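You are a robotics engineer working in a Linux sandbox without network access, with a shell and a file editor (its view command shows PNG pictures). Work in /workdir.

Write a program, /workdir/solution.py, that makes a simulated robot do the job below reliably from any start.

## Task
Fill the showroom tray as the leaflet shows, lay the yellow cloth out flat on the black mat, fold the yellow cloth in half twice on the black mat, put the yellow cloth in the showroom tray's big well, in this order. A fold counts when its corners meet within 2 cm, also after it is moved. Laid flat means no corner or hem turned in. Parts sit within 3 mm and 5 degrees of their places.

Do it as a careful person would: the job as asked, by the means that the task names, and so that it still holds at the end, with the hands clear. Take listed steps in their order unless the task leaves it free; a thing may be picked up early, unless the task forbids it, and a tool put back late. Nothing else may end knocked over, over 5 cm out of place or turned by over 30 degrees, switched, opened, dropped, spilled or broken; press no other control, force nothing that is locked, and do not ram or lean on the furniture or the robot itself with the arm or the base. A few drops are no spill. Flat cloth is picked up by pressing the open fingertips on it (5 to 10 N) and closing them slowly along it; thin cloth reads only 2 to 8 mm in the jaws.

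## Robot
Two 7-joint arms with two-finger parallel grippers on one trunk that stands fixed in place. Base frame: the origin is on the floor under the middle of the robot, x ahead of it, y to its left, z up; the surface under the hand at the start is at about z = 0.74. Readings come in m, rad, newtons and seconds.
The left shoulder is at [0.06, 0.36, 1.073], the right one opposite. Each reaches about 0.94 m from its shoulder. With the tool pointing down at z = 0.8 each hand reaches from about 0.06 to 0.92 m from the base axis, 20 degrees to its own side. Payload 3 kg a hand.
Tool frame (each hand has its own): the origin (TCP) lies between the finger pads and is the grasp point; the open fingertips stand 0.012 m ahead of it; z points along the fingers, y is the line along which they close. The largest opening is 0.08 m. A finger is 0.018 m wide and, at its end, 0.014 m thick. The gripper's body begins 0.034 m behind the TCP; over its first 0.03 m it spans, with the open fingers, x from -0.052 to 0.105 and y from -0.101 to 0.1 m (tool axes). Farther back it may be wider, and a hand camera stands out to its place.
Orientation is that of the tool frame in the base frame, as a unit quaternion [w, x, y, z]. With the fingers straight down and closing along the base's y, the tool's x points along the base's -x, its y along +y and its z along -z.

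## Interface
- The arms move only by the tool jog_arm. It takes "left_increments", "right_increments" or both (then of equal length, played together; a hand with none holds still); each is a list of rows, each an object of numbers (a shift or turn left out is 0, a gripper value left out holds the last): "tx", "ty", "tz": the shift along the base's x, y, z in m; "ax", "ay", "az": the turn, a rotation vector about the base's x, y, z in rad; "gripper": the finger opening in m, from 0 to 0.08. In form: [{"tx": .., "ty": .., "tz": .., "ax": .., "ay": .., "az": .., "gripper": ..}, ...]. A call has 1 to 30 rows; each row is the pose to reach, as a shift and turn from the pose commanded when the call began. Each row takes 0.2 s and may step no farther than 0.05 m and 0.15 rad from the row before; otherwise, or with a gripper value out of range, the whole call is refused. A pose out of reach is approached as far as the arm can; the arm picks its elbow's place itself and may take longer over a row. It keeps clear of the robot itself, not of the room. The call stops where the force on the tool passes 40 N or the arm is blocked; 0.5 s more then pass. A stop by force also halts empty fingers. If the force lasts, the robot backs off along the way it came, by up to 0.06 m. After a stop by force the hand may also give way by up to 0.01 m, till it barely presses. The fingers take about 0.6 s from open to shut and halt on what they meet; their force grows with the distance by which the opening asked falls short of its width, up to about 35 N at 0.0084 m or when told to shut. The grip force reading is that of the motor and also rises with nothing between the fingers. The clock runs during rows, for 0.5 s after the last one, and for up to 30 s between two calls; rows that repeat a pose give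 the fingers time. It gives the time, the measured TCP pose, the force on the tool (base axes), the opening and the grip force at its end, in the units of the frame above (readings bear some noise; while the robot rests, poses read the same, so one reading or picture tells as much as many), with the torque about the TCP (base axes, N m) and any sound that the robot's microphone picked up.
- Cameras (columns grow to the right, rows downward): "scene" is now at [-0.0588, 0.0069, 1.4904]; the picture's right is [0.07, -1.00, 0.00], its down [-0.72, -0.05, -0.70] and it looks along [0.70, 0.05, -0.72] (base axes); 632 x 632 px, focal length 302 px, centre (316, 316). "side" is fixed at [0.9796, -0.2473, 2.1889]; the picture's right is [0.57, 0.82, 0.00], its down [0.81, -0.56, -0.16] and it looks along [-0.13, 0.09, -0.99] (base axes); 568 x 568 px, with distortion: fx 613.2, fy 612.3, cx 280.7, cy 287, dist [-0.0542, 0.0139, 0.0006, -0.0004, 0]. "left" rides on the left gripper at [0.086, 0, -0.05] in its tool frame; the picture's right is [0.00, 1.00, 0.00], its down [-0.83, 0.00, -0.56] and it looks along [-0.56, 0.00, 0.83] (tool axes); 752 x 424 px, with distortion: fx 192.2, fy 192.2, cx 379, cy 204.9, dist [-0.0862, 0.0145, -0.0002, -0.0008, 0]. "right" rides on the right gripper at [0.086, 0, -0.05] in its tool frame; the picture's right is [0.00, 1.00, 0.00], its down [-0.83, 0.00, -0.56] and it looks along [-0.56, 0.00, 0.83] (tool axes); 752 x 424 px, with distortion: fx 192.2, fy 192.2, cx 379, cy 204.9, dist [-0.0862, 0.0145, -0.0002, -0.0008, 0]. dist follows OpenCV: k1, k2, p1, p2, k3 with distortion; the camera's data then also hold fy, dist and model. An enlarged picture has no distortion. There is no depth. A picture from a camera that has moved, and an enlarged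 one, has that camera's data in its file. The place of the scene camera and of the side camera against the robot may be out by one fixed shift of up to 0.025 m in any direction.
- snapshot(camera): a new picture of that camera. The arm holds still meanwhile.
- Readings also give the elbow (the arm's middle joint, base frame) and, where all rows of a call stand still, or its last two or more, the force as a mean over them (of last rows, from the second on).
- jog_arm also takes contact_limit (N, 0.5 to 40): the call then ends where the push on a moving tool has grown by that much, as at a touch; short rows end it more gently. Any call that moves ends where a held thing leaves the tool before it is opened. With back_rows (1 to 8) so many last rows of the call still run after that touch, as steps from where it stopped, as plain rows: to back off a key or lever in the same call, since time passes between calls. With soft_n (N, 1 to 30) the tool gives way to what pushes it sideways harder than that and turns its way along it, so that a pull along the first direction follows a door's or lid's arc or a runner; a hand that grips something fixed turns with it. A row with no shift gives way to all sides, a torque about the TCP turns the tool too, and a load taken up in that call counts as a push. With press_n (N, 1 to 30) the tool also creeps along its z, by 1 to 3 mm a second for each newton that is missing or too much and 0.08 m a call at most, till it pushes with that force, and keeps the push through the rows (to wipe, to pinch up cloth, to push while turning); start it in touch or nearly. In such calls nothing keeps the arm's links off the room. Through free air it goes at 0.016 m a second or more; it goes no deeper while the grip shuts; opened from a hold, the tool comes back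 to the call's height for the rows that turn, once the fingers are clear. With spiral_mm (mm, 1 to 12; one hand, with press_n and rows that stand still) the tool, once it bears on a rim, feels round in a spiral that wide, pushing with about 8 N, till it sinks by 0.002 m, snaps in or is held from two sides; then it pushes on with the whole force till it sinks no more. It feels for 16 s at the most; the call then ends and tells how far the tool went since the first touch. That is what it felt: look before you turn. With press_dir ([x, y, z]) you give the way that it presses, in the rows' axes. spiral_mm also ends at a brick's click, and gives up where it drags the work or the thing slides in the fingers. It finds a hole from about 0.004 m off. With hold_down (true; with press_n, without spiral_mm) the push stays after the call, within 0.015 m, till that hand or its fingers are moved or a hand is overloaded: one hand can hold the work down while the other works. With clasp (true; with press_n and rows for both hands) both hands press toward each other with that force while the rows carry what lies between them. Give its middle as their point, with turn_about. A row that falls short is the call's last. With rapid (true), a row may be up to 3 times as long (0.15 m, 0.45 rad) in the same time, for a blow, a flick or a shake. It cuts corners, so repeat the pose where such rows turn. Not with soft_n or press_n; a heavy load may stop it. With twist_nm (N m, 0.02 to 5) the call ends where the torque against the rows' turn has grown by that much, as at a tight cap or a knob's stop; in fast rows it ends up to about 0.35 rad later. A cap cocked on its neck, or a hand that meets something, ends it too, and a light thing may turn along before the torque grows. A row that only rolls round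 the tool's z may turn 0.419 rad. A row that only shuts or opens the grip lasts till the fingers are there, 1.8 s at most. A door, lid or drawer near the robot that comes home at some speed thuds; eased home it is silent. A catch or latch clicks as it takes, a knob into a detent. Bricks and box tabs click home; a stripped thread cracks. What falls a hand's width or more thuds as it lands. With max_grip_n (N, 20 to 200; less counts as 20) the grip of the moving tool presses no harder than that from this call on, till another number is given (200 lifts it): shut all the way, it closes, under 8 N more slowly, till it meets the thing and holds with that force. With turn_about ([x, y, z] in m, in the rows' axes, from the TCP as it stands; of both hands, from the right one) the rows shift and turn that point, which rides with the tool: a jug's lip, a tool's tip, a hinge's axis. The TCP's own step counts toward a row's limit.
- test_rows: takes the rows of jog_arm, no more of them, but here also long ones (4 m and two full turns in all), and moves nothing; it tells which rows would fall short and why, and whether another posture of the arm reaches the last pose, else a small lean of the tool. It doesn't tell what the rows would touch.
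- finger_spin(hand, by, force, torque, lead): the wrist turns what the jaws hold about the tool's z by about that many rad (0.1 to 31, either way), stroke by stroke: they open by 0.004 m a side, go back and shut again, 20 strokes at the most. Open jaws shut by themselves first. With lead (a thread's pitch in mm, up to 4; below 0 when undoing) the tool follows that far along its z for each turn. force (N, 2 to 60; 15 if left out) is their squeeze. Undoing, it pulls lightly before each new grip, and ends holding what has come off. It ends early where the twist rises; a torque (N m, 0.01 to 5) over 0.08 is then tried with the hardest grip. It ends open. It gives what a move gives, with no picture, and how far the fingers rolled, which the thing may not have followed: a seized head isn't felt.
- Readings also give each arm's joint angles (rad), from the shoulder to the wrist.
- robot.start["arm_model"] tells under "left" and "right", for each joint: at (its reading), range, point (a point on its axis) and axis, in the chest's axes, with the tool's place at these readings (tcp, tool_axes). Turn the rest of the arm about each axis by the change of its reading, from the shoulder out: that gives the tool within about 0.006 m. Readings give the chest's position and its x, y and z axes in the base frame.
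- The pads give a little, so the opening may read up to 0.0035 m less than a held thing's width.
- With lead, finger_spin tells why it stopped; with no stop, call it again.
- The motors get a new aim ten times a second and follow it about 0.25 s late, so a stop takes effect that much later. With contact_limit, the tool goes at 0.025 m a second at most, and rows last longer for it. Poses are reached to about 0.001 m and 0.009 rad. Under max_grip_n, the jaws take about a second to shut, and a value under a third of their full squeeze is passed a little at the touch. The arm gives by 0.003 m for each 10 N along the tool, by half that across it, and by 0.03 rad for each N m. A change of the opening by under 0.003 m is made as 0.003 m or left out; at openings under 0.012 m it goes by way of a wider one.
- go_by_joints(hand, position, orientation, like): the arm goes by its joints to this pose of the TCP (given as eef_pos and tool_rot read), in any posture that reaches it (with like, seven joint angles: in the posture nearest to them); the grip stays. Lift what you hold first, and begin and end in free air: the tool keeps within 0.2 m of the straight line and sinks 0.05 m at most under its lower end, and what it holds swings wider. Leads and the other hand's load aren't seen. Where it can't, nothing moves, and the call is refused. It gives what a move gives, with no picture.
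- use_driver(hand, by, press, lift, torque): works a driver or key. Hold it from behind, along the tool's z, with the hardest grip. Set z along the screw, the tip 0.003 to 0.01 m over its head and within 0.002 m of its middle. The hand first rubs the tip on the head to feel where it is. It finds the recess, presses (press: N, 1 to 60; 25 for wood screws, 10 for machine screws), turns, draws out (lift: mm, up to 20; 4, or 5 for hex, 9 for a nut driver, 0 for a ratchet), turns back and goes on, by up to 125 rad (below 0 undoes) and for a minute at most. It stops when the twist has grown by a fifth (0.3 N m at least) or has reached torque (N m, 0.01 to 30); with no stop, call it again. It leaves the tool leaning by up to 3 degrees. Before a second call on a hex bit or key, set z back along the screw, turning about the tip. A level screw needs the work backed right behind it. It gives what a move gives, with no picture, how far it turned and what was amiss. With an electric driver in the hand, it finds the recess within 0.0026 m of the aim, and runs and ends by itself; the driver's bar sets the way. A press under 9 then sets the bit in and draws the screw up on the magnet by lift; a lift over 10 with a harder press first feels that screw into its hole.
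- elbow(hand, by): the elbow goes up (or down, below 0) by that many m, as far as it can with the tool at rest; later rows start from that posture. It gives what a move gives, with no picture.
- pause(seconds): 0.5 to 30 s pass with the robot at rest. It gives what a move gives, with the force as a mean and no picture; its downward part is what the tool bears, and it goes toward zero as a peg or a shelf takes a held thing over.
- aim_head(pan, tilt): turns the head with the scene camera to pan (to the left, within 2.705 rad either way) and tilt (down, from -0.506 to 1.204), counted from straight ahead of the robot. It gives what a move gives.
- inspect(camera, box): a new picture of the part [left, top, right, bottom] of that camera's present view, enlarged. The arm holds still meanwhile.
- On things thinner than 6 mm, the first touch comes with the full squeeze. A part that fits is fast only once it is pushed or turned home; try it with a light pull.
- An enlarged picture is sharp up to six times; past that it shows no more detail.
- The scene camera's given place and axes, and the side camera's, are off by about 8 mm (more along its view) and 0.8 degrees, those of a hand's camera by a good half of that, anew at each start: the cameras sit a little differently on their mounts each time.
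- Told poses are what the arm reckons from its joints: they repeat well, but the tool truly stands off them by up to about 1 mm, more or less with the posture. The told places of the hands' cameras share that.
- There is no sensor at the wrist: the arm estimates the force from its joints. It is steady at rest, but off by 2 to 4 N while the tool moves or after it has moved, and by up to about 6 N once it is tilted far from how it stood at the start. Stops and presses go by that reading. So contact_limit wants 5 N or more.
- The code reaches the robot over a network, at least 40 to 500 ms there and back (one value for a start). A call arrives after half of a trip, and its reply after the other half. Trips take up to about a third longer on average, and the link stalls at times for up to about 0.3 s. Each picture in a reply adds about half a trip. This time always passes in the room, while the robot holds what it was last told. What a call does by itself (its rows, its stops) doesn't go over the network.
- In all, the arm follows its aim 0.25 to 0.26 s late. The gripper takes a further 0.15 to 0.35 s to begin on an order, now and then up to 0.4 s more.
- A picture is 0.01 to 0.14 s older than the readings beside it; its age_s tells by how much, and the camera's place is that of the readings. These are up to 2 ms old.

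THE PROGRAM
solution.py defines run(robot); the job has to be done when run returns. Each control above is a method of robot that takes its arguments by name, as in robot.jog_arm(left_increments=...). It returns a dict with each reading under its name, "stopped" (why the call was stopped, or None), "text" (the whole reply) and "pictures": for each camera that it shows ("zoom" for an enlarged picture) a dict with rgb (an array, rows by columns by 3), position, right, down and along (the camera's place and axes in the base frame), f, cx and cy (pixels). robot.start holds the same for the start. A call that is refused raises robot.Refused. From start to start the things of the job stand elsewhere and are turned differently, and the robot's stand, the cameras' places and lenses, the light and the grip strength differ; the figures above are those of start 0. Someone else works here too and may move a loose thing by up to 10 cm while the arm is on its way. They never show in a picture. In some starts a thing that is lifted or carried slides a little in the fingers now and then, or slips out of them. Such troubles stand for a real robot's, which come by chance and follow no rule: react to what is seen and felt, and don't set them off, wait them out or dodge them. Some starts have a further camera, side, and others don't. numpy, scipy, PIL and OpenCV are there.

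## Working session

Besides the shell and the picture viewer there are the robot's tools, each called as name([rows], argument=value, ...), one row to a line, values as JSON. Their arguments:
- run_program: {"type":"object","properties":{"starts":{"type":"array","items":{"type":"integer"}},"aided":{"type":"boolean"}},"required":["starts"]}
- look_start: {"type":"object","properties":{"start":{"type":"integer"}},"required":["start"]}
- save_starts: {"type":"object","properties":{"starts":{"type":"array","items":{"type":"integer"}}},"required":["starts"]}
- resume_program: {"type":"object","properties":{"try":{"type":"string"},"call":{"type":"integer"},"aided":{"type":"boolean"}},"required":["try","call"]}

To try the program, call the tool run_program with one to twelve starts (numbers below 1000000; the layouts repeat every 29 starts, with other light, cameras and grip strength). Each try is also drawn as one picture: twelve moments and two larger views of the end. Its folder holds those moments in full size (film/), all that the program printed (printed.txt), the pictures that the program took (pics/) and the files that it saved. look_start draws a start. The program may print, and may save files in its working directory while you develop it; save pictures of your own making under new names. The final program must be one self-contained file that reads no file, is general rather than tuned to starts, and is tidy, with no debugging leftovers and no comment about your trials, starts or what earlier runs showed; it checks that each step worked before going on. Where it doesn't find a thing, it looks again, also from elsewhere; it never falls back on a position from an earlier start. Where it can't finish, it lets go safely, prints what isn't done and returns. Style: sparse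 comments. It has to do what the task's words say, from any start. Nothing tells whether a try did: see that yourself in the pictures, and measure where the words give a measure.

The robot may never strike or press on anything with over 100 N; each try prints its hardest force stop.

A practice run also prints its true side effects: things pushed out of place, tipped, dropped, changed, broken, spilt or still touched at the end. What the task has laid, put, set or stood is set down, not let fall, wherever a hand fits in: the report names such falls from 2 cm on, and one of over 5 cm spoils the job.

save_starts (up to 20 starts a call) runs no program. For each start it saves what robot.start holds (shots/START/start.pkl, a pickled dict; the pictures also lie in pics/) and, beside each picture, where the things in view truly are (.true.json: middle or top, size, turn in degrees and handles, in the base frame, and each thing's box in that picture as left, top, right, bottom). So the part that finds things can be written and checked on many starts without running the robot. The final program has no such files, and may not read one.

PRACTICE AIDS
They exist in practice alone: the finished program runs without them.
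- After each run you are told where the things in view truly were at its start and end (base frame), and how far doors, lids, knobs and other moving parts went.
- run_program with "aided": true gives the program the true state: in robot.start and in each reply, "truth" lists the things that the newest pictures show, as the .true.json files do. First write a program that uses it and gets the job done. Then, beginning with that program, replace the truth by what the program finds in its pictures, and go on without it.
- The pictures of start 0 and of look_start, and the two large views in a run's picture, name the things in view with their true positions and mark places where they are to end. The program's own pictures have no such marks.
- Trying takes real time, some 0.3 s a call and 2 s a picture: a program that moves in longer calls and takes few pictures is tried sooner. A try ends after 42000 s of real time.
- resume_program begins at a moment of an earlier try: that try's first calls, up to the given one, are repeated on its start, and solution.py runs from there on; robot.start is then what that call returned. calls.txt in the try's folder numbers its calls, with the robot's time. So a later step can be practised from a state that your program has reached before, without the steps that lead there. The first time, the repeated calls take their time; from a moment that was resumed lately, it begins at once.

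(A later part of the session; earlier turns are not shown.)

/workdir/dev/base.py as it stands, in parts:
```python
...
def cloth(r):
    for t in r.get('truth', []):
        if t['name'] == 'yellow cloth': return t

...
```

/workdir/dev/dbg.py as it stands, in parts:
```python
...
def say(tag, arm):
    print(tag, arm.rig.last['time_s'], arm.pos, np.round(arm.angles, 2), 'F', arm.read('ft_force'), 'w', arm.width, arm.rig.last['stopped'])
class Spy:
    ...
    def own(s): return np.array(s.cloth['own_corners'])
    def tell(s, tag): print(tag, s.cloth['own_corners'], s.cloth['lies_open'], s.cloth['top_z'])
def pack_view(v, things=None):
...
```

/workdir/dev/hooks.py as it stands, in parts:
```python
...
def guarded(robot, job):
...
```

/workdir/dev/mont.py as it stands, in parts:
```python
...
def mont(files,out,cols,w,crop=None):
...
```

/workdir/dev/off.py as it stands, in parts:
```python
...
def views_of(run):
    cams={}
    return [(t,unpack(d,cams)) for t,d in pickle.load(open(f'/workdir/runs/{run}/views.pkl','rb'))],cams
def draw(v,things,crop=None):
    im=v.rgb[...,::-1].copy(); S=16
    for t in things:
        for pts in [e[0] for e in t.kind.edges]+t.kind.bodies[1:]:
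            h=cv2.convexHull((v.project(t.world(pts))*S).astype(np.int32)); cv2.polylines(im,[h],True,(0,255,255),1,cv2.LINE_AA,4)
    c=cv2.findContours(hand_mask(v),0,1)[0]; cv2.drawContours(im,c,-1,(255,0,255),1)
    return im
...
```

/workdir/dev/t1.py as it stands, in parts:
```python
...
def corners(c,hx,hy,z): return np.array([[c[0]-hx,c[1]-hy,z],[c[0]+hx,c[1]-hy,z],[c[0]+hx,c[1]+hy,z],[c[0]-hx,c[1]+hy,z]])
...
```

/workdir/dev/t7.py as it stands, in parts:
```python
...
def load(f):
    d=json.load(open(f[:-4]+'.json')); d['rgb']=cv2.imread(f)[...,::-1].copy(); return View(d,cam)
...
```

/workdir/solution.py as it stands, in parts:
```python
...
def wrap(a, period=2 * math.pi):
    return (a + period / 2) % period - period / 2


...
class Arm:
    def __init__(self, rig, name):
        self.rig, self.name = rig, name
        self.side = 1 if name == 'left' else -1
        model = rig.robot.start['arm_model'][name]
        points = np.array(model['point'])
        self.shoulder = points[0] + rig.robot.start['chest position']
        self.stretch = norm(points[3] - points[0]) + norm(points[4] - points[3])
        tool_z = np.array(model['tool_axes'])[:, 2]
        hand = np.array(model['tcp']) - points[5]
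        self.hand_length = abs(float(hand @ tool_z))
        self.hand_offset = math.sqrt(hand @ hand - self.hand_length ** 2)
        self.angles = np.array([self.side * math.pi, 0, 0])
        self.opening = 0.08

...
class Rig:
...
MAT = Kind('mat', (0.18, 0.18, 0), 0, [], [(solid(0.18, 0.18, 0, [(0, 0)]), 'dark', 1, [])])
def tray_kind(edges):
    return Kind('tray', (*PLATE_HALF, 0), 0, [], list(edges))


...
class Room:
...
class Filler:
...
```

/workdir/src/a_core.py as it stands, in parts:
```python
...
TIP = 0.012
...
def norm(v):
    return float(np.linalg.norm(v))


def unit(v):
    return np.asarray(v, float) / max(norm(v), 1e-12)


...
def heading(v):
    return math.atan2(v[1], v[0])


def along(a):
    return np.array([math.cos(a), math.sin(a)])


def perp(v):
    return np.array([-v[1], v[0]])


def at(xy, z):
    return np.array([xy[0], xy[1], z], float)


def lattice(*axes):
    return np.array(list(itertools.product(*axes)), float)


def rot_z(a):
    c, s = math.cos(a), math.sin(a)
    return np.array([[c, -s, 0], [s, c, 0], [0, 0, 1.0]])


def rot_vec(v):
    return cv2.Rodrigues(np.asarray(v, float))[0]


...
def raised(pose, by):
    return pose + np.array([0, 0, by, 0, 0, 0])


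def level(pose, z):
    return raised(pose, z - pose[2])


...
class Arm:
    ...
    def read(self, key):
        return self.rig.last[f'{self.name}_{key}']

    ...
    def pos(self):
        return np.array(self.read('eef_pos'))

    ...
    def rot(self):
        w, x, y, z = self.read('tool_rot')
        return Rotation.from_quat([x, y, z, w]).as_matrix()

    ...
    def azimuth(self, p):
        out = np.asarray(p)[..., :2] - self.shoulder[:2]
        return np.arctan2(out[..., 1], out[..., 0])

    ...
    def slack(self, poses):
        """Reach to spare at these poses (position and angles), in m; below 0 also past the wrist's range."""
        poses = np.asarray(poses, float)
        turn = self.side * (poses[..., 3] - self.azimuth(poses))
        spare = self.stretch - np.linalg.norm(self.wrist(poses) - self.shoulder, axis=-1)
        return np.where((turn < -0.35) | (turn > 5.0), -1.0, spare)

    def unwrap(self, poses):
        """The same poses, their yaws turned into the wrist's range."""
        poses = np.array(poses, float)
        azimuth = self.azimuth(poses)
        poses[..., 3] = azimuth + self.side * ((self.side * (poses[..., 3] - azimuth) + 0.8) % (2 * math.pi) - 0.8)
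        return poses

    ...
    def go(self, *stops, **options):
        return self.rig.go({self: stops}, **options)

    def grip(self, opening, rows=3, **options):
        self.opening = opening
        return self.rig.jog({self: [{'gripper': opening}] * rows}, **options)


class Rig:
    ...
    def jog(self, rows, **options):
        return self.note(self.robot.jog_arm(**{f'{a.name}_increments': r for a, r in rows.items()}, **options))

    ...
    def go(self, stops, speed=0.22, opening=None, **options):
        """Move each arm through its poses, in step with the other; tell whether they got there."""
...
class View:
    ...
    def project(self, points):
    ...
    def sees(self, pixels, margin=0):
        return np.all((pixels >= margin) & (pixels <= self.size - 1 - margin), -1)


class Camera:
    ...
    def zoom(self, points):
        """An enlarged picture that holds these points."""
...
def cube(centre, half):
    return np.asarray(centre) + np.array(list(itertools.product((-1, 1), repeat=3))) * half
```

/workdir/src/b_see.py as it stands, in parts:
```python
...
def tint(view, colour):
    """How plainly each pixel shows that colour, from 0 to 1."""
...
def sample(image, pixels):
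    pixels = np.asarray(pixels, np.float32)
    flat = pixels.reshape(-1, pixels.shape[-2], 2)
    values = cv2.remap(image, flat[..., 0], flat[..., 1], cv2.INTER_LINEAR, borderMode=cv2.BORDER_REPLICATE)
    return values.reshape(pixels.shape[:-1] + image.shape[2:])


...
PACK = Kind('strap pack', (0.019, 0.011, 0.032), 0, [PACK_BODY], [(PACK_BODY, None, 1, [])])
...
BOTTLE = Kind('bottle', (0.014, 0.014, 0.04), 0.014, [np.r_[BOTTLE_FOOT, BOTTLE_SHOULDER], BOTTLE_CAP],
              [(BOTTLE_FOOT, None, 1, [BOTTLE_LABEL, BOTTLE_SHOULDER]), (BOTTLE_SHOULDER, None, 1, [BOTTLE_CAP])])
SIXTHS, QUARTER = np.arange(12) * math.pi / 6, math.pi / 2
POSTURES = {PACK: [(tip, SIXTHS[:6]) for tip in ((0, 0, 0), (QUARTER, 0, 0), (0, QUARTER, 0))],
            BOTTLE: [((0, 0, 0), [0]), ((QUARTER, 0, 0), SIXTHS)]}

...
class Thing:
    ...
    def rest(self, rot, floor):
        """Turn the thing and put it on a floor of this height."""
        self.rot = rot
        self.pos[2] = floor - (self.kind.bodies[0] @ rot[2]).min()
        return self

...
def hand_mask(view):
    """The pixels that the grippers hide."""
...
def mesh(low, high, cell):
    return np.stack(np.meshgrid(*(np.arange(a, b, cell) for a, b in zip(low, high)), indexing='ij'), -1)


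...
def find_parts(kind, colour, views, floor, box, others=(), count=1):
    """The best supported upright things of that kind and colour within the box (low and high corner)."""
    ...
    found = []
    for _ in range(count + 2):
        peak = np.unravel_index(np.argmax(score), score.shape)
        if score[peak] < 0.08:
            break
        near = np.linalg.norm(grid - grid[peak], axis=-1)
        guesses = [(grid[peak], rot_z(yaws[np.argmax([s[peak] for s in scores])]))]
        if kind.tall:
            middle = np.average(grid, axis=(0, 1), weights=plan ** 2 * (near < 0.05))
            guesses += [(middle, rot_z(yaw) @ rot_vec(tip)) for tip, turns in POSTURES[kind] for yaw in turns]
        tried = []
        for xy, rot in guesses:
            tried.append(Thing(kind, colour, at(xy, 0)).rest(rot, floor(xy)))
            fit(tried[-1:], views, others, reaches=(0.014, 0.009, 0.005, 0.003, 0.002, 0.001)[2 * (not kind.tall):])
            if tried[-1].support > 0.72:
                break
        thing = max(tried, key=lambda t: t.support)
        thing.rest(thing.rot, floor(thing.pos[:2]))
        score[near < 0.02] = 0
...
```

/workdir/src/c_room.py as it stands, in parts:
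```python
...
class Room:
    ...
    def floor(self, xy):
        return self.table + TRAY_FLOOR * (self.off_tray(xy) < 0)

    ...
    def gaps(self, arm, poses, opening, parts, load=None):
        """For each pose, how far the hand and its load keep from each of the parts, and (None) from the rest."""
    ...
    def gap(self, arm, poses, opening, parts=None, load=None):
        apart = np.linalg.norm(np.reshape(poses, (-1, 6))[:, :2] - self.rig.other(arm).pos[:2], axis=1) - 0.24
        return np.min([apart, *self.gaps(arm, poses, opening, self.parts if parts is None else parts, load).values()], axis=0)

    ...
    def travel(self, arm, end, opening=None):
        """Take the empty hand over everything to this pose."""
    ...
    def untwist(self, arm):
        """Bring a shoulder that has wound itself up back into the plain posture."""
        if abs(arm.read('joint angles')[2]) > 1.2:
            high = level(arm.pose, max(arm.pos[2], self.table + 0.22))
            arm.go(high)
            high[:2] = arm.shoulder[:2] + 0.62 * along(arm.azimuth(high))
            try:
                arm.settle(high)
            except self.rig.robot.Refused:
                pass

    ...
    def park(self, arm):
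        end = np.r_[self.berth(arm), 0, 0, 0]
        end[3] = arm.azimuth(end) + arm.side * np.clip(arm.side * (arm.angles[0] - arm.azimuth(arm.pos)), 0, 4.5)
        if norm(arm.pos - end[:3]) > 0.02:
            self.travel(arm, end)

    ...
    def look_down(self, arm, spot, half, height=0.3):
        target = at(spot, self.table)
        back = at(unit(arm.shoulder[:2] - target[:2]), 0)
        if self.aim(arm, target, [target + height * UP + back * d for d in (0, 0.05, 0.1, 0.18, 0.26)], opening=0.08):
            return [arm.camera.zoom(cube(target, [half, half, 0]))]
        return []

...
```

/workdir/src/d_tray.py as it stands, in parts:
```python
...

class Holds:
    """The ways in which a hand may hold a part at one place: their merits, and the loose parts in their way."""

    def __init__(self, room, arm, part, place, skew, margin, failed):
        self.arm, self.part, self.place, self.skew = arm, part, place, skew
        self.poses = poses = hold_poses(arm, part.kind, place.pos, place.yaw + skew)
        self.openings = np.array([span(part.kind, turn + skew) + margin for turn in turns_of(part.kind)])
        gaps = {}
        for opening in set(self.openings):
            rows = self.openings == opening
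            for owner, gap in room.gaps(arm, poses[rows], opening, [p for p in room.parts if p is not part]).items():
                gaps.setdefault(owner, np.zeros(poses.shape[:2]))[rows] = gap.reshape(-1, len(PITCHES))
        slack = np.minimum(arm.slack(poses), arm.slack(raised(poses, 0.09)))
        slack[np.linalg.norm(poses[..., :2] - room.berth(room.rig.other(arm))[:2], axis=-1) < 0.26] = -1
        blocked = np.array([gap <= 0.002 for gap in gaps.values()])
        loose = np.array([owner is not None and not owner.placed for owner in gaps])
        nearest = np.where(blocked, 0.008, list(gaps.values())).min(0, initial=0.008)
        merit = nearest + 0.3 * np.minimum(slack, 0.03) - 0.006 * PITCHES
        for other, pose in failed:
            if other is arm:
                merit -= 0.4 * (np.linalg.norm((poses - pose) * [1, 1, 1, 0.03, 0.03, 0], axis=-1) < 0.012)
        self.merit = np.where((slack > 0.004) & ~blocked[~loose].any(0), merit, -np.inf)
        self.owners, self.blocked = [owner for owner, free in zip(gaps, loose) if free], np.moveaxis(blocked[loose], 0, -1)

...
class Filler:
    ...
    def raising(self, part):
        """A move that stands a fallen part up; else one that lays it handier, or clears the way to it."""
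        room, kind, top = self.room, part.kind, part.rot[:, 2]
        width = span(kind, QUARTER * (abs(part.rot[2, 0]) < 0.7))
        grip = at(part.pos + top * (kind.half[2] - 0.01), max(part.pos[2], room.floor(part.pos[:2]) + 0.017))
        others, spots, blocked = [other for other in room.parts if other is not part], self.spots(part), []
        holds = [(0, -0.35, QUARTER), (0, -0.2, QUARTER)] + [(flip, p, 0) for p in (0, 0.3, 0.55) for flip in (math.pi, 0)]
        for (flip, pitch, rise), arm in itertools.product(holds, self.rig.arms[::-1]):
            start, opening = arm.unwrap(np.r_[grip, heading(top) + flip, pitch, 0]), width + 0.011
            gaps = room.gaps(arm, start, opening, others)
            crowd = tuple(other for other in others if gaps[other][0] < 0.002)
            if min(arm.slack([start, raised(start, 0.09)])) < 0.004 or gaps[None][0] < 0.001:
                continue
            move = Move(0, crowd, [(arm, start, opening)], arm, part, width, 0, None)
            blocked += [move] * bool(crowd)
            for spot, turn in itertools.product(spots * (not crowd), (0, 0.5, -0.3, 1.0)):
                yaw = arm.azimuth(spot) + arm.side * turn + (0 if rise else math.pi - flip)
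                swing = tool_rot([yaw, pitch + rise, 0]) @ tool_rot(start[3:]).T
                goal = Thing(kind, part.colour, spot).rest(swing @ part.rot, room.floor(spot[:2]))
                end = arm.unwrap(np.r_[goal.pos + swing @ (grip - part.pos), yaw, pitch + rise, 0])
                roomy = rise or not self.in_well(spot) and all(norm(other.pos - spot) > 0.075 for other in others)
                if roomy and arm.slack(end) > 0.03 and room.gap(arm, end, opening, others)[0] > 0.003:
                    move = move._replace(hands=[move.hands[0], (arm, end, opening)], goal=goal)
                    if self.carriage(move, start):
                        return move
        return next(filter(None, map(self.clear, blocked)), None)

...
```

```bash
cd /workdir && python3 - <<'E'
p='src/b_see.py'; s=open(p).read()
s=s.replace('''POSTURES = {PACK: [(tip, SIXTHS[:6]) for tip in ((0, 0, 0), (QUARTER, 0, 0), (0, QUARTER, 0))],
            BOTTLE: [((0, 0, 0), [0]), ((QUARTER, 0, 0), SIXTHS)]}''','''# how a tall part may rest: its tip, its yaws, and where along it the colour is seen
POSTURES = {PACK: [(tip, SIXTHS[:6], 0) for tip in ((0, 0, 0), (QUARTER, 0, 0), (0, QUARTER, 0))],
            BOTTLE: [((0, 0, 0), [0], 0)] + [((QUARTER, 0, 0), SIXTHS, z) for z in (-0.012, 0.004, -0.026)]}''')
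s=s.replace('''            guesses += [(middle, rot_z(yaw) @ rot_vec(tip)) for tip, turns in POSTURES[kind] for yaw in turns]
''','''            rots = [(rot_z(yaw) @ rot_vec(tip), z) for tip, turns, z in POSTURES[kind] for yaw in turns]
            guesses += [(middle - z * rot[:2, 2], rot) for rot, z in rots]
''')
s=s.replace("weights=plan ** 2 * (near < 0.05))","weights=plan ** 2 * (near < 0.06))")
open(p,'w').write(s)
p='src/c_room.py'; s=open(p).read()
s=s.replace('''        """Bring a shoulder that has wound itself up back into the plain posture."""
        if abs(arm.read('joint angles')[2]) > 1.2:
            high = level(arm.pose, max(arm.pos[2], self.table + 0.22))
            arm.go(high)
            high[:2] = arm.shoulder[:2] + 0.62 * along(arm.azimuth(high))
''','''        """Bring a shoulder or wrist that has wound itself up back into the plain posture."""
        joints = arm.read('joint angles')
        if abs(joints[2]) > 1.2 or abs(joints[4]) > 1.6 or arm.angles[1] > 1:
            high = level(arm.pose, max(arm.pos[2], self.table + 0.24))
            arm.go(high)
            high[:2], high[4:] = arm.shoulder[:2] + 0.62 * along(arm.azimuth(high)), 0
''')
open(p,'w').write(s)
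p='src/d_tray.py'; s=open(p).read()
s=s.replace('''        for other, pose in failed:
            if other is arm:
                merit -= 0.4 * (np.linalg.norm((poses - pose) * [1, 1, 1, 0.03, 0.03, 0], axis=-1) < 0.012)
''','''        merit -= 0.4 * failures(failed, arm, poses)
''')
s=s.replace('''class Holds:''','''def failures(failed, arm, poses):
    """How often this arm has already failed at about these poses."""
    return sum(np.linalg.norm((poses - pose) * [1, 1, 1, 0.03, 0.03, 0], axis=-1) < 0.012
               for other, pose in failed if other is arm)


class Holds:''')
s=s.replace("            if min(arm.slack([start, raised(start, 0.09)])) < 0.004 or gaps[None][0] < 0.001:\n",
"            if min(arm.slack([start, raised(start, 0.09)])) < 0.004 or gaps[None][0] < 0.001 or \\\n                    failures(self.failed, arm, start) > 1:\n")
s=s.replace("if roomy and arm.slack(end) > 0.03 and room.gap(arm, end, opening, others)[0] > 0.003:",
"if roomy and arm.slack(end) > 0.03 and not failures(self.failed, arm, end) and \\\n                        room.gap(arm, end, opening, others)[0] > 0.003:")
s=s.replace("holds = [(0, -0.35, QUARTER), (0, -0.2, QUARTER)]","holds = [(0, -0.35, 1.52), (0, -0.2, 1.48)]")
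s=s.replace("goal = Thing(kind, part.colour, spot).rest(swing @ part.rot, room.floor(spot[:2]))",
"goal = Thing(kind, part.colour, spot).rest(swing @ part.rot, room.floor(spot[:2]))")
s=s.replace("holds = [(0, -0.35, 1.52), (0, -0.2, 1.48)]","holds = [(0, -0.35, QUARTER), (0, -0.2, QUARTER)]")
open(p,'w').write(s)
E
cat > dev/t22.py <<'E'
exec(open('/workdir/dev/off.py').read())
ims=[]
for run,t0,t1 in (('020_start62',112,128),('020_start64',90,103)):
    V,cams=views_of(run); sv=[v for t,v in V if 'look_down' in t and t0<=float(t.split('@')[1])<=t1][-4:]
    for v in sv: v.camera.mount,v.camera.gain=v.saved
    tr=[t for v in sv for t in v.things if 'bottle' in t['name']][-1]; c=np.array(tr['centre']); t=time.time()
    F=find_parts(BOTTLE,'sky',sv,lambda xy:0.74+0*xy[...,0],(c[:2]-0.13,c[:2]+0.2))
    for f in F:
        print(run,len(sv),(f.pos-c)*1000,f.support,f.rot[:,2],round(time.time()-t,1)); ims+=[draw(v,[f]) for v in sv[-2:]]
mont(ims,'tmp/m1.png',4,380)
E
python3 dev/t22.py
```

```text
020_start62 4 [ 0.3021  0.7545 -2.1   ] 0.589926 [0.0683 0.9977 0.    ] 2.7
020_start64 4 [-0.1945  0.166  -0.1   ] 0.69043154 [ 0.5283 -0.849   0.    ] 0.9
```

View /workdir/tmp/m1.png

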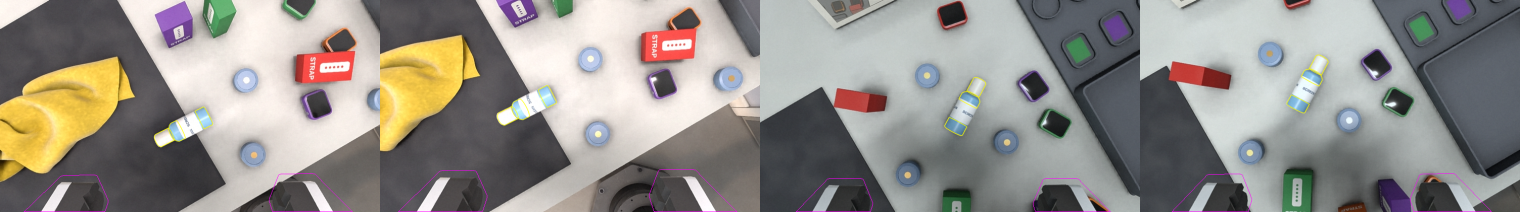

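```bash
cd /workdir && python3 - <<'E'
exec(open('dev/off.py').read())
C=collections.defaultdict(list)
for s in range(29):
    m=[t for t in true_things(s) if 'mat' in t['name']][0]['top']; C[tuple(m[:2])].append(s)
for k in sorted(C): print(k,C[k])
E
for r in 019_start70 019_start73 018_start65 018_start75; do grep -h '^tray\|^leaflet\|^mounts' runs/$r/log.txt; tail -1 runs/$r/calls.txt; done
cat > dev/res.py <<'E'

def resumed(robot, base):
    """A Room for a resumed try, from the truth and the mounts that the base try found."""
    import os
    first = pickle.load(open('/workdir/shots/%d/start.pkl' % (base % 29), 'rb')) if False else None
    for k, v in BASES[base]['start'].items(): robot.start.setdefault(k, v)
    robot.start.setdefault('pictures', {})
    rig = Rig(robot); room = Room(rig); B = BASES[base]
    for arm in rig.arms:
        j = arm.read('joint angles'); want = arm.azimuth(arm.pos) + arm.side * (j[6] + math.pi)
        arm.angles[0] = want + wrap(arm.angles[0] - want)
    for cam in (rig.head, rig.left.camera, rig.right.camera):
        cam.mount, cam.gain = map(np.array, B['cams'][cam.name])
    well = np.array(B['well']); room.tray = Thing(tray_kind([]), None, well); room.mat = Thing(MAT, None, well + [0.092, 0.575, -0.006])
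    room.leaflet = np.array(B['leaflet'][0]), np.array(B['leaflet'][1])
    room.parts = [Thing(PACK, 'red', well, 0)]
    room.parts = [g for step in Filler(room).steps for g in step]
    for p in room.parts: p.placed = p
    return room
E
cat > dev/bases.py <<'E'
exec(open('/workdir/dev/off.py').read())
import re
out={}
for run in sys.argv[1:]:
    s=int(run.split('start')[1]); D=pickle.load(open(f'runs/{run}/views.pkl','rb')); cams={}
    for t,d in D: cams[d['name']]=(d['mount'].round(5).tolist(),np.array(d['gain']).round(3).tolist())
    log=open(f'runs/{run}/log.txt').read(); m=re.search(r'mounts \[(.*?)\] \[(.*?)\]',log)
    for n,g in (('left',1),('scene',2)): cams[n]=([float(x)/1000 for x in m.group(g).split()],cams[n][1])
    st=pickle.load(open(f'shots/{s%29}/start.pkl','rb'))
    lf=[[float(x) for x in g.split(',')] for g in re.findall(r'array\(\[(.*?)\]\)',re.search(r'leaflet \(.*',log).group(0))]
    out[s]=dict(cams=cams,leaflet=lf,well=[t for t in true_things(s) if 'well' in t['name']][0]['top'],start={'arm_model':json.loads(json.dumps(st['arm_model'],default=lambda a:np.asarray(a).tolist()))})
open('dev/bases_data.py','w').write('\nBASES = '+repr(out)+'\n')
E
python3 dev/bases.py 019_start70 019_start73 018_start65 018_start75 018_start68; wc -c dev/bases_data.py
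cat > dev/mk.sh <<'E'
#!/bin/bash
cd /workdir; cat src/*.py dev/dbg.py dev/hooks.py dev/bases_data.py dev/res.py dev/$1.py > solution.py; python3 -m py_compile solution.py; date
E
```

```text
(0.73, 0.14) [16, 24, 25]
(0.73, 0.19) [6, 8, 14, 17, 19, 27]
(0.73, 0.24) [0, 4, 9, 11, 12, 13, 18, 21, 22, 26, 28]
(0.73, 0.29) [1, 5, 20]
(0.73, 0.34) [10, 15, 23]
(0.78, 0.14) [3]
(0.78, 0.19) [7]
(0.78, 0.24) [2]
tray [ 0.6376 -0.3351  0.7483] 0.009343092975777744 0.9862363 [-0.9749 -3.5009  4.3094 -5.3174  0.5155  0.2897] 29.5
leaflet (array([ 0.9367, -0.3323,  0.7403]), array([-0.8688,  0.055 ,  0.492 ])) 34.0
mounts [-4.0056 -0.3135 10.4225 -3.1791  0.8688  4.6599] [  8.1106  -7.0231 -10.3047   6.5982 -14.019  -12.3834] 87.1
384 532.7 s inspect
tray [ 0.6385 -0.2354  0.7482] 0.0009851288182562306 0.9596299 [-1.0758 -2.0516 -7.3459  1.6534 -3.3052 -0.2752] 33.0
leaflet (array([ 0.9211, -0.2351,  0.7402]), array([-0.8613, -0.0781,  0.5021])) 43.3
mounts [ 0.1005 -1.8662 10.0551 -8.5321 -5.5983  1.2539] [ 10.7098   0.3112  -9.7492   0.7058 -11.0084  10.7626] 69.8
389 609.7 s inspect
tray [ 0.6881 -0.3853  0.7483] 0.0023436684217274465 0.98388106 [  0.5236  -3.6593  -7.1852  -2.1105 -11.8251  -5.7448] 35.3
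leaflet (array([ 0.9841, -0.3846,  0.7403]), array([-0.8676,  0.0309,  0.4963])) 42.5
mounts [-1.9296  3.0018  5.2046  3.7033 -3.572   0.8727] [  7.2144   9.5323 -12.6776  11.9668 -19.1836  -9.0258] 85.3
287 600.0 s inspect
tray [ 0.638  -0.3861  0.7485] 0.004821559933026337 0.98581487 [-0.5506 -1.9272  1.0144  7.1906  6.6248  7.6273] 38.5
leaflet (array([ 0.9654, -0.3846,  0.7405]), array([-0.8662,  0.0808,  0.4931])) 44.4
mounts [-2.7712  0.8531  5.2138 16.1365  9.6547 -2.7802] [ 10.785  -14.0264  -7.4197  -5.5297  -9.6454   0.679 ] 80.6
275 604.2 s inspect
10177 dev/bases_data.py
```

```bash
cd /workdir && cat > src/e_cloth.py <<'E'


# ---------------------------------------------------------------- seeing the cloth

SIDE, CELL = 0.27, 0.001
Tip = collections.namedtuple('Tip', 'pos inward angle merit')


class Outline:
    """The rim of the yellow area that a view shows on the table, anticlockwise in steps of a millimetre."""

    def __init__(self, view, z, middle, half):
        grid = mesh(middle - half, middle + half, CELL)
        pixels = view.project(np.dstack([grid, np.full(grid.shape[:2], z)]))
        shown = view.sees(pixels, 1) & (sample(hand_mask(view), pixels) == 0)
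        mask = ((sample(tint(view, 'yellow'), pixels) > 0.5) & shown).astype(np.uint8)
        mask = cv2.morphologyEx(mask, cv2.MORPH_CLOSE, np.ones((3, 3), np.uint8))
        rims = cv2.findContours(mask, cv2.RETR_EXTERNAL, cv2.CHAIN_APPROX_NONE)[0]
        rim = max(rims, key=cv2.contourArea, default=np.zeros((1, 1, 2), np.int32))
        self.area = cv2.contourArea(rim) * CELL ** 2
        self.points, self.tips, self.whole = grid[rim[:, 0, 1], rim[:, 0, 0]], [], False
        if self.area < 0.002:
            return
        loop = np.r_[self.points, self.points[:1]]
        run = np.r_[0, np.cumsum(np.linalg.norm(np.diff(ndimage.gaussian_filter1d(loop, 1, axis=0), axis=0), axis=1))]
        self.points = np.stack([np.interp(np.arange(0, run[-1], CELL), run, loop[:, k]) for k in range(2)], -1)
        sure = ndimage.binary_erosion(shown, iterations=3)
        self.open = sure[tuple(((self.points - grid[0, 0]) / CELL).round().astype(int).T)]
        self.whole = self.open.mean() > 0.98
        self.tips = [self.tip(k) for k in self.bends() if self.open[self.around(k, -12, 12)].all()]

    @property
    def middle(self):
        return (self.points.min(0) + self.points.max(0)) / 2

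    def around(self, k, first, last):
        return np.arange(k + first, k + last + 1) % len(self.points)

    def bends(self):
        back, ahead = (np.roll(self.points, n, axis=0) - self.points for n in (14, -14))
        turn = np.arctan2(ahead[:, 0] * back[:, 1] - ahead[:, 1] * back[:, 0], -(ahead * back).sum(1))
        return np.flatnonzero((turn > 0.6) & (turn == ndimage.maximum_filter1d(turn, 25, mode='wrap')))

    def tip(self, k):
        """A bend of the rim, with a merit that tells how much it looks like one of the cloth's own corners."""
        sides, rough = [], 0.0
        for first, last in ((3, 28), (-28, -3)):
            points = self.points[self.around(k, first, last)]
            _, spread, axes = np.linalg.svd(points - points.mean(0))
            sides.append(axes[0] * np.sign(axes[0] @ (points.mean(0) - self.points[k])))
            rough += spread[1] / 5
        angle = math.acos(np.clip(sides[0] @ sides[1], -1, 1))
        merit = math.exp(-((angle - QUARTER) / 0.3) ** 2 - (rough / 0.002) ** 2)
        return Tip(self.points[k], unit(sides[0] + sides[1]), angle, merit)


# ---------------------------------------------------------------- handling the cloth

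class Hands:
    def __init__(self, room):
        self.room, self.rig = room, room.rig
        self.surface = room.table + 0.002
        self.where = room.mat.pos[:2]

    def look(self, arm, spot, half, height):
        views = self.room.look_down(arm, spot, half, height) or [self.rig.head.zoom(cube(at(spot, self.surface), [half, half, 0]))]
        return Outline(views[0], self.surface + 0.002, spot, 1.3 * half)

    def pose(self, arm, spot, across, spare=0.012):
        """The most upright pose with the fingertips on this spot and the jaws along that direction, or None."""
        yaw, pitch = lattice(heading(across) + np.array([QUARTER, -QUARTER]), (0, 0.15, 0.3, 0.45, 0.6)).T
        ahead = 0.006 * pitch * np.cos(pitch) - TIP * np.sin(pitch)
        poses = arm.unwrap(np.c_[spot[0] + ahead * np.cos(yaw), spot[1] + ahead * np.sin(yaw),
                                 self.surface + 0.0015 + 0.009 * np.sin(pitch) + TIP * np.cos(pitch), yaw, pitch, 0 * yaw])
        turn = arm.side * (poses[:, 3] - arm.azimuth(spot))
        cost = np.where(arm.slack(poses) > spare, pitch + 0.1 * np.abs(turn - 2.0), np.inf)
        return poses[np.argmin(cost)] if np.isfinite(cost.min()) else None

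    def press(self, arms, openings, force=7):
        for arm in arms:
            arm.opening = openings[-1]
        return self.rig.jog({arm: [{'gripper': float(w)} for w in openings] for arm in arms},
                            press_n=force, press_dir=[0, 0, -1], max_grip_n=200)

    def pinch(self, poses, opening=0.055):
        """From just above, press the open fingertips on the cloth and close them; tell whether all hands have it."""
        self.rig.go({arm: [raised(pose, 0.025)] for arm, pose in poses.items()}, opening=opening)
        self.rig.go({arm: [raised(pose, 0.003)] for arm, pose in poses.items()}, speed=0.04)
        self.press(poses, [opening] * 4)
        self.press(poses, np.r_[np.linspace(opening, 0, 11)[1:], 0, 0])
        self.rig.go({arm: [raised(arm.pose, 0.015)] for arm in poses}, speed=0.05)
        return all(map(self.holds, poses))

    @staticmethod
    def holds(arm):
        return 0.0008 < arm.width < 0.02

    def unpinch(self, arms, opening=0.05):
        self.rig.go({arm: [level(arm.pose, self.surface + TIP + 0.004)] for arm in arms}, speed=0.04)
        self.press(arms, [0, 0, 0], 5)
        self.press(arms, np.r_[np.linspace(0.012, opening, 7), opening], 5)
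        self.rig.go({arm: [raised(arm.pose, 0.02), raised(arm.pose, 0.1)] for arm in arms}, speed=0.1)
E
cat >> dev/hooks.py <<'E'
SHOTS = []
def shot(tag, room, c=None):
    c = room.mat.pos * [1, 0.5, 1] + [0, 0, 0.08] if c is None else c
    v = room.rig.head.zoom(cube(c, [0.2, 0.3, 0.14])); im = v.rgb[..., ::-1].copy()
    cv2.putText(im, '%s %.0f' % (tag, SPY[0].t), (5, 30), 0, 1.0, (0, 0, 255), 2); SHOTS.append(im); sheet()
    print('%.0f' % SPY[0].t, tag, np.round(SPY[0].own() * 1000).astype(int).tolist(), SPY[0].cloth['lies_open'], 'w', [a.width for a in room.rig.arms])
def top(tag, o, v=None):
    v = v or LAST[0]; c = o.middle; g = mesh(c - 0.22, c + 0.22, 0.0007)[::-1, ::-1]
    im = sample(v.rgb, v.project(np.dstack([g, np.full(g.shape[:2], 0.744)])))[..., ::-1].copy()
    f = lambda p: (int((c[1] + 0.22 - p[1]) / 0.0007), int((c[0] + 0.22 - p[0]) / 0.0007))
    for t in o.tips: cv2.line(im, f(t.pos), f(t.pos - 0.015 * t.inward), (0, 0, 255), 2); cv2.putText(im, '%.0f' % (t.merit * 10), f(t.pos - 0.025 * t.inward), 0, 0.7, (0, 0, 255), 2)
    for k, p in enumerate(SPY[0].own()): cv2.circle(im, f(p), 7, (255, 0, 0), 2)
    cv2.putText(im, '%s %.0f%%' % (tag, 100 * o.area / 0.0729), (5, 30), 0, 1.0, (0, 0, 255), 2); SHOTS.append(im); sheet()
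LAST = [None]
_oi = Outline.__init__
def _oi2(self, view, *a, **k): LAST[0] = view; _oi(self, view, *a, **k)
Outline.__init__ = _oi2
def sheet(w=380, cols=4):
    ims = []
    for i in SHOTS:
        k = w / max(i.shape[:2]); i = cv2.resize(i, None, fx=k, fy=k, interpolation=cv2.INTER_AREA)[:w, :w]
        ims.append(cv2.copyMakeBorder(i, 0, w - i.shape[0], 0, w - i.shape[1], 0))
    ims += [0 * ims[0]] * (-len(ims) % cols)
    cv2.imwrite('sheet.png', np.vstack([np.hstack(ims[k:k + cols]) for k in range(0, len(ims), cols)]))
E
cat > dev/c1.py <<'E'

def job(robot):
    room = resumed(robot, 70); rig = room.rig; L, R = rig.arms; H = Hands(room)
    room.park(R)
    o = H.look(L, H.where, 0.19, 0.33); top('heap', o)
    t = max(o.tips, key=lambda t: t.merit + 3 * (t.pos[1] - o.middle[1]))
    p = H.pose(L, t.pos + 0.022 * t.inward, perp(t.inward)); room.travel(L, raised(p, 0.06), 0.055)
    print(H.pinch({L: p}), L.width)
    holder, taker = L, R
    for k in range(2):
        s = holder.side; y0 = 0.05; x = 0.65
        a = np.r_[x, y0 - s * 0.14, 1.14, holder.angles[0], 0, 0]
        holder.go(level(holder.pose, 1.14), a); shot('hang', room)
        holder.go(np.r_[x, y0 + s * 0.2, 0.86, a[3:]], speed=0.15)
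        o = H.look(taker, np.array([x, y0 - s * 0.1]), 0.12, 0.25); top('tail', o)
        t = min(o.tips, key=lambda t: s * t.pos[1])
        p = H.pose(taker, t.pos + 0.022 * t.inward, perp(t.inward)); print(p, room.travel(taker, raised(p, 0.06), 0.055))
        print(H.pinch({taker: p}), taker.width)
        if k == 0:
            holder.go(level(holder.pose, 0.775) + [0, -s * 0.03, 0, 0, 0, 0]); holder.grip(0.06); holder.go(raised(holder.pose, 0.1)); room.park(holder)
            holder, taker = taker, holder
    ends = lambda x, d, z: {a: [np.r_[x, 0.05 + a.side * d / 2, z, a.side * QUARTER, 0, 0]] for a in rig.arms}
    rig.go(ends(0.72, 0.29, 1.0), speed=0.15); shot('both', room)
    rig.go(ends(0.72, 0.36, 1.0), speed=0.025, contact_limit=6); say('L', L); say('R', R); shot('taut', room)
def run(robot): guarded(robot, job)
E
dev/mk.sh c1
```

```text
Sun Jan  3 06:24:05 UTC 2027
```

resume_program(try="019_start70", call=384, aided=true)

```text
start 70: the program ran to its end; ended at 558 s after 17 calls; force stops 0; side effects: sh cloth is still touched; picture: runs/021_start70/film.png
truly, at the start (base frame, m): small cleaner bottle middle [0.675, -0.047, 0.78], turned -23.0 degrees; round watch charger middle [0.564, -0.108, 0.746], turned 147.0 degrees; green watch head middle [0.689, -0.187, 0.745], turned -74.0 degrees; green strap pack middle [0.779, 0.038, 0.772], turned 165.0 degrees; round watch charger middle [0.561, -0.201, 0.746], turned -45.0 degrees; purple watch head middle [0.692, -0.124, 0.745], turned -135.0 degrees; purple strap pack middle [0.887, -0.051, 0.772], turned 115.0 degrees; round watch charger middle [0.859, -0.161, 0.746], turned -10.0 degrees; orange watch head middle [0.598, -0.045, 0.745], turned -88.0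 degrees; orange strap pack middle [0.768, -0.112, 0.772], turned -32.0 degrees; round watch charger middle [0.786, -0.031, 0.746], turned 142.0 degrees; red watch head middle [0.617, -0.193, 0.745], turned -6.0 degrees; red strap pack middle [0.694, 0.007, 0.772], turned 11.0 degrees; yellow cloth middle [0.765, 0.223, 0.76], its own corners [[0.764, 0.312, 0.743], [0.74, 0.228, 0.745], [0.705, 0.127, 0.743], [0.696, 0.256, 0.745]], 27% lying open; black mat top [0.73, 0.24, 0.742], turned -90.0 degrees; showroom tray's big well top [0.638, -0.335, 0.748], turned -90.0 degrees
truly, at the end (base frame, m): small cleaner bottle middle [0.848, -0.475, 0.788], turned -22.0 degrees; round watch charger middle [0.847, -0.275, 0.754], turned 149.0 degrees; green watch head middle [0.77, -0.282, 0.753], turned -89.0 degrees; green strap pack middle [0.574, -0.471, 0.78], turned 91.0 degrees; round watch charger middle [0.848, -0.324, 0.754], turned -47.0 degrees; purple watch head middle [0.77, -0.344, 0.753], turned -91.0 degrees; purple strap pack middle [0.618, -0.471, 0.78], turned -90.0 degrees; round watch charger middle [0.847, -0.375, 0.754], turned -69.0 degrees; orange watch head middle [0.77, -0.405, 0.753], turned -90.0 degrees; orange strap pack middle [0.661, -0.47, 0.78], turned -90.0 degrees; round watch charger middle [0.848, -0.425, 0.754], turned 113.0 degrees; red watch head middle [0.771, -0.468, 0.753], turned -89.0 degrees; red strap pack middle [0.707, -0.47, 0.78], turned 90.0 degrees; yellow cloth middle [0.641, 0.224, 0.778], its own corners [[0.646, 0.098, 0.745], [0.65, 0.129, 0.745], [0.647, 0.263, 0.836], [0.586, 0.255, 0.743]], 28% lying open; black mat top [0.73, 0.24, 0.742], turned -90.0 degrees; showroom tray's big well top [0.638, -0.335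, 0.748], turned -90.0 degrees
ValueError('min() iterable argument is empty')
```

```bash
cd /workdir && cut -c1-220 runs/021_start70/log.txt | head -12
```

```text
True 0.0025
551 hang [[642, -39, 847], [642, -84, 921], [647, -76, 1117], [604, -109, 993]] 0.1 w [0.0025, 0.08]
Traceback (most recent call last):
  File "solution.py", line 1706, in guarded
    end = job(robot)
  File "solution.py", line 1771, in job
    t = min(o.tips, key=lambda t: s * t.pos[1])
ValueError: min() iterable argument is empty
```

View /workdir/runs/021_start70/sheet.png

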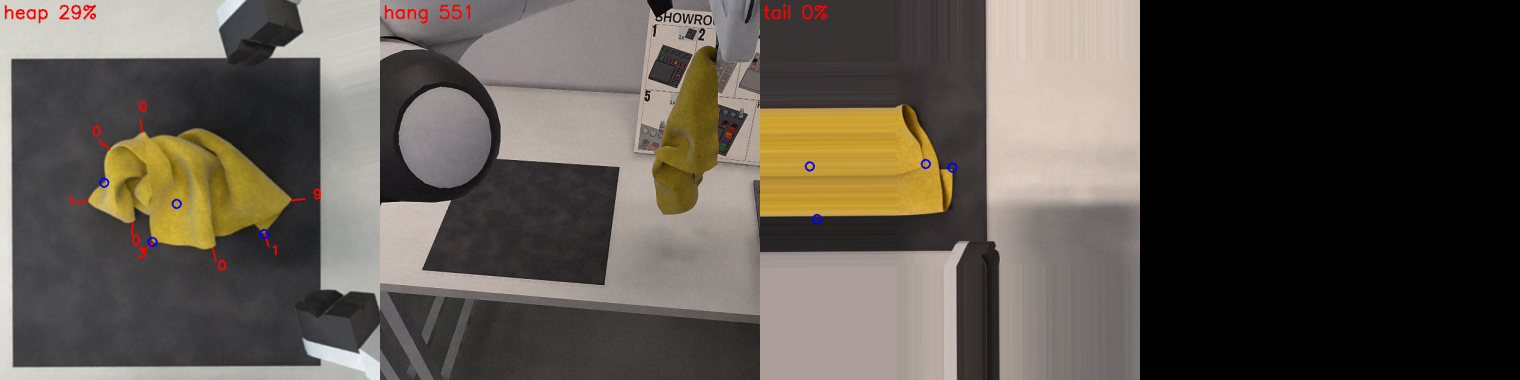

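```bash
cd /workdir && cat > dev/c1.py <<'E'

def shake(rig, arms, axis='tz', amp=0.14, n=3):
    rig.jog({a: [{axis: v * amp} for v in (-1, 0) * n] + [{axis: 0.0}] for a in arms}, rapid=True)
def job(robot):
    room = resumed(robot, 70); rig = room.rig; L, R = rig.arms; H = Hands(room)
    room.park(R)
    o = H.look(L, H.where, 0.19, 0.33)
    t = max(o.tips, key=lambda t: t.merit + 3 * (t.pos[1] - o.middle[1]))
    p = H.pose(L, t.pos + 0.022 * t.inward, perp(t.inward)); room.travel(L, raised(p, 0.06), 0.055)
    print(H.pinch({L: p}), L.width)
    holder, taker = L, R
    for k in range(2):
        s = holder.side; y0 = 0.05; x = 0.65
        a = np.r_[x, y0 - s * 0.16, 1.2, holder.angles[0], 0, 0]
        holder.go(level(holder.pose, 1.2), a); shot('hang', room)
        shake(rig, [holder]); shot('shaken', room)
        if k == 0: shake(rig, [holder], 'ty', 0.12); shot('shaken y', room)
        holder.go(level(a, 1.1), np.r_[x, y0 + s * 0.17, 0.86, a[3:]], speed=0.15)
        o = H.look(taker, np.array([x, y0 - s * 0.08]), 0.16, 0.28); top('tail', o)
        t = min(o.tips, key=lambda t: s * t.pos[1])
        p = H.pose(taker, t.pos + 0.022 * t.inward, perp(t.inward)); print(p, room.travel(taker, raised(p, 0.06), 0.055))
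        print(H.pinch({taker: p}), taker.width)
        if k == 0:
            holder.go(level(holder.pose, 0.775) + [0, -s * 0.03, 0, 0, 0, 0]); holder.grip(0.06); holder.go(raised(holder.pose, 0.1)); room.park(holder)
            holder, taker = taker, holder
    ends = lambda x, d, z: {a: [np.r_[x, 0.05 + a.side * d / 2, z, a.side * QUARTER, 0, 0]] for a in rig.arms}
    rig.go(ends(0.72, 0.27, 1.05), speed=0.15); shot('both', room)
    rig.go(ends(0.72, 0.37, 1.05), speed=0.025, contact_limit=6); say('L', L); say('R', R); shot('taut', room)
    shake(rig, rig.arms); shot('shaken', room)
def run(robot): guarded(robot, job)
E
dev/mk.sh c1
```

```text
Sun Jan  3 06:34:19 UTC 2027
```

resume_program(try="019_start70", call=384, aided=true)

```text
start 70: the program ran to its end; ended at 628 s after 46 calls; force stops 0; side effects: sh cloth is still touched; picture: runs/022_start70/film.png
truly, at the start (base frame, m): small cleaner bottle middle [0.675, -0.047, 0.78], turned -23.0 degrees; round watch charger middle [0.564, -0.108, 0.746], turned 147.0 degrees; green watch head middle [0.689, -0.187, 0.745], turned -74.0 degrees; green strap pack middle [0.779, 0.038, 0.772], turned 165.0 degrees; round watch charger middle [0.561, -0.201, 0.746], turned -45.0 degrees; purple watch head middle [0.692, -0.124, 0.745], turned -135.0 degrees; purple strap pack middle [0.887, -0.051, 0.772], turned 115.0 degrees; round watch charger middle [0.859, -0.161, 0.746], turned -10.0 degrees; orange watch head middle [0.598, -0.045, 0.745], turned -88.0 degrees; orange strap pack middle [0.768, -0.112, 0.772], turned -32.0 degrees; round watch charger middle [0.786, -0.031, 0.746], turned 142.0 degrees; red watch head middle [0.617, -0.193, 0.745], turned -6.0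 degrees; red strap pack middle [0.694, 0.007, 0.772], turned 11.0 degrees; yellow cloth middle [0.765, 0.223, 0.76], its own corners [[0.764, 0.312, 0.743], [0.74, 0.228, 0.745], [0.705, 0.127, 0.743], [0.696, 0.256, 0.745]], 27% lying open; black mat top [0.73, 0.24, 0.742], turned -90.0 degrees; showroom tray's big well top [0.638, -0.335, 0.748], turned -90.0 degrees
truly, at the end (base frame, m): small cleaner bottle middle [0.848, -0.475, 0.788], turned -22.0 degrees; round watch charger middle [0.847, -0.275, 0.754], turned 149.0 degrees; green watch head middle [0.77, -0.282, 0.753], turned -89.0 degrees; green strap pack middle [0.574, -0.471, 0.78], turned 91.0 degrees; round watch charger middle [0.848, -0.324, 0.754], turned -47.0 degrees; purple watch head middle [0.77, -0.344, 0.753], turned -91.0 degrees; purple strap pack middle [0.618, -0.471, 0.78], turned -90.0 degrees; round watch charger middle [0.847, -0.375, 0.754], turned -69.0 degrees; orange watch head middle [0.77, -0.405, 0.753], turned -90.0 degrees; orange strap pack middle [0.661, -0.47, 0.78], turned -90.0 degrees; round watch charger middle [0.848, -0.425, 0.754], turned 113.0 degrees; red watch head middle [0.771, -0.468, 0.753], turned -89.0 degrees; red strap pack middle [0.707, -0.47, 0.78], turned 90.0 degrees; yellow cloth middle [0.715, -0.1, 0.883], its own corners [[0.721, -0.149, 1.065], [0.749, -0.114, 0.84], [0.721, -0.17, 0.741], [0.737, -0.099, 0.804]], 10% lying open; black mat top [0.73, 0.24, 0.742], turned -90.0 degrees; showroom tray's big well top [0.638, -0.335, 0.748], turned -90.0 degrees
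None
```

```bash
cd /workdir; cut -c1-220 runs/022_start70/log.txt | head -30
```

```text
True 0.0025
   [557.0] left hand out of reach, approached as far as the arm can: row 13 (row 13: the arm is stretched; short by 0.021 m and 0.0 rad)
557 hang [[732, 118, 921], [711, 34, 982], [692, 31, 1170], [680, 26, 1044]] 0.09 w [0.0025, 0.08]
566 shaken [[717, 77, 916], [711, 32, 982], [692, 31, 1171], [658, 35, 1044]] 0.09 w [0.0025, 0.08]
   [567.2] left hand out of reach, approached as far as the arm can: row 1 (row 1: the arm is stretched; short by 0.118 m and 0.0 rad)
567 shaken y [[720, 74, 915], [714, 29, 981], [691, 29, 1169], [658, 30, 1043]] 0.09 w [0.0025, 0.08]
[ 0.6542  0.0769  0.7555 -0.9569  0.     -0.    ] False
True 0.0022
   [595.3] right hand out of reach, approached as far as the arm can: row 10 (row 10: the arm is stretched; short by 0.022 m and 0.0 rad)
595 hang [[661, 65, 1185], [688, 55, 981], [586, 59, 851], [693, 93, 935]] 0.11 w [0.06, 0.0022]
604 shaken [[661, 64, 1184], [680, 54, 979], [588, 55, 854], [674, 104, 931]] 0.11 w [0.06, 0.0022]
   [605.1] right hand out of reach, approached as far as the arm can: row 1 (row 1: the arm is stretched; short by 0.018 m and 0.0 rad)
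[0.7143 0.0726 0.7555 0.3974 0.     0.    ] False
False 0.0
623 both [[721, -99, 1058], [747, -132, 854], [653, -80, 741], [750, -100, 804]] 0.11 w [0.0, 0.0022]
L 626.2 [0.7204 0.2352 1.0494] [ 1.57 -0.01 -0.  ] F [0.6, 0.2, 0.2] w 0.0 None
R 626.2 [ 0.7201 -0.1357  1.0492] [-1.57  0.    0.  ] F [-0.2, -0.9, 0.9] w 0.0022 None
626 taut [[721, -150, 1056], [728, -165, 844], [650, -111, 741], [740, -126, 798]] 0.11 w [0.0, 0.0022]
628 shaken [[720, -149, 1067], [784, -98, 859], [719, -174, 741], [779, -81, 822]] 0.11 w [0.0, 0.0022]
```

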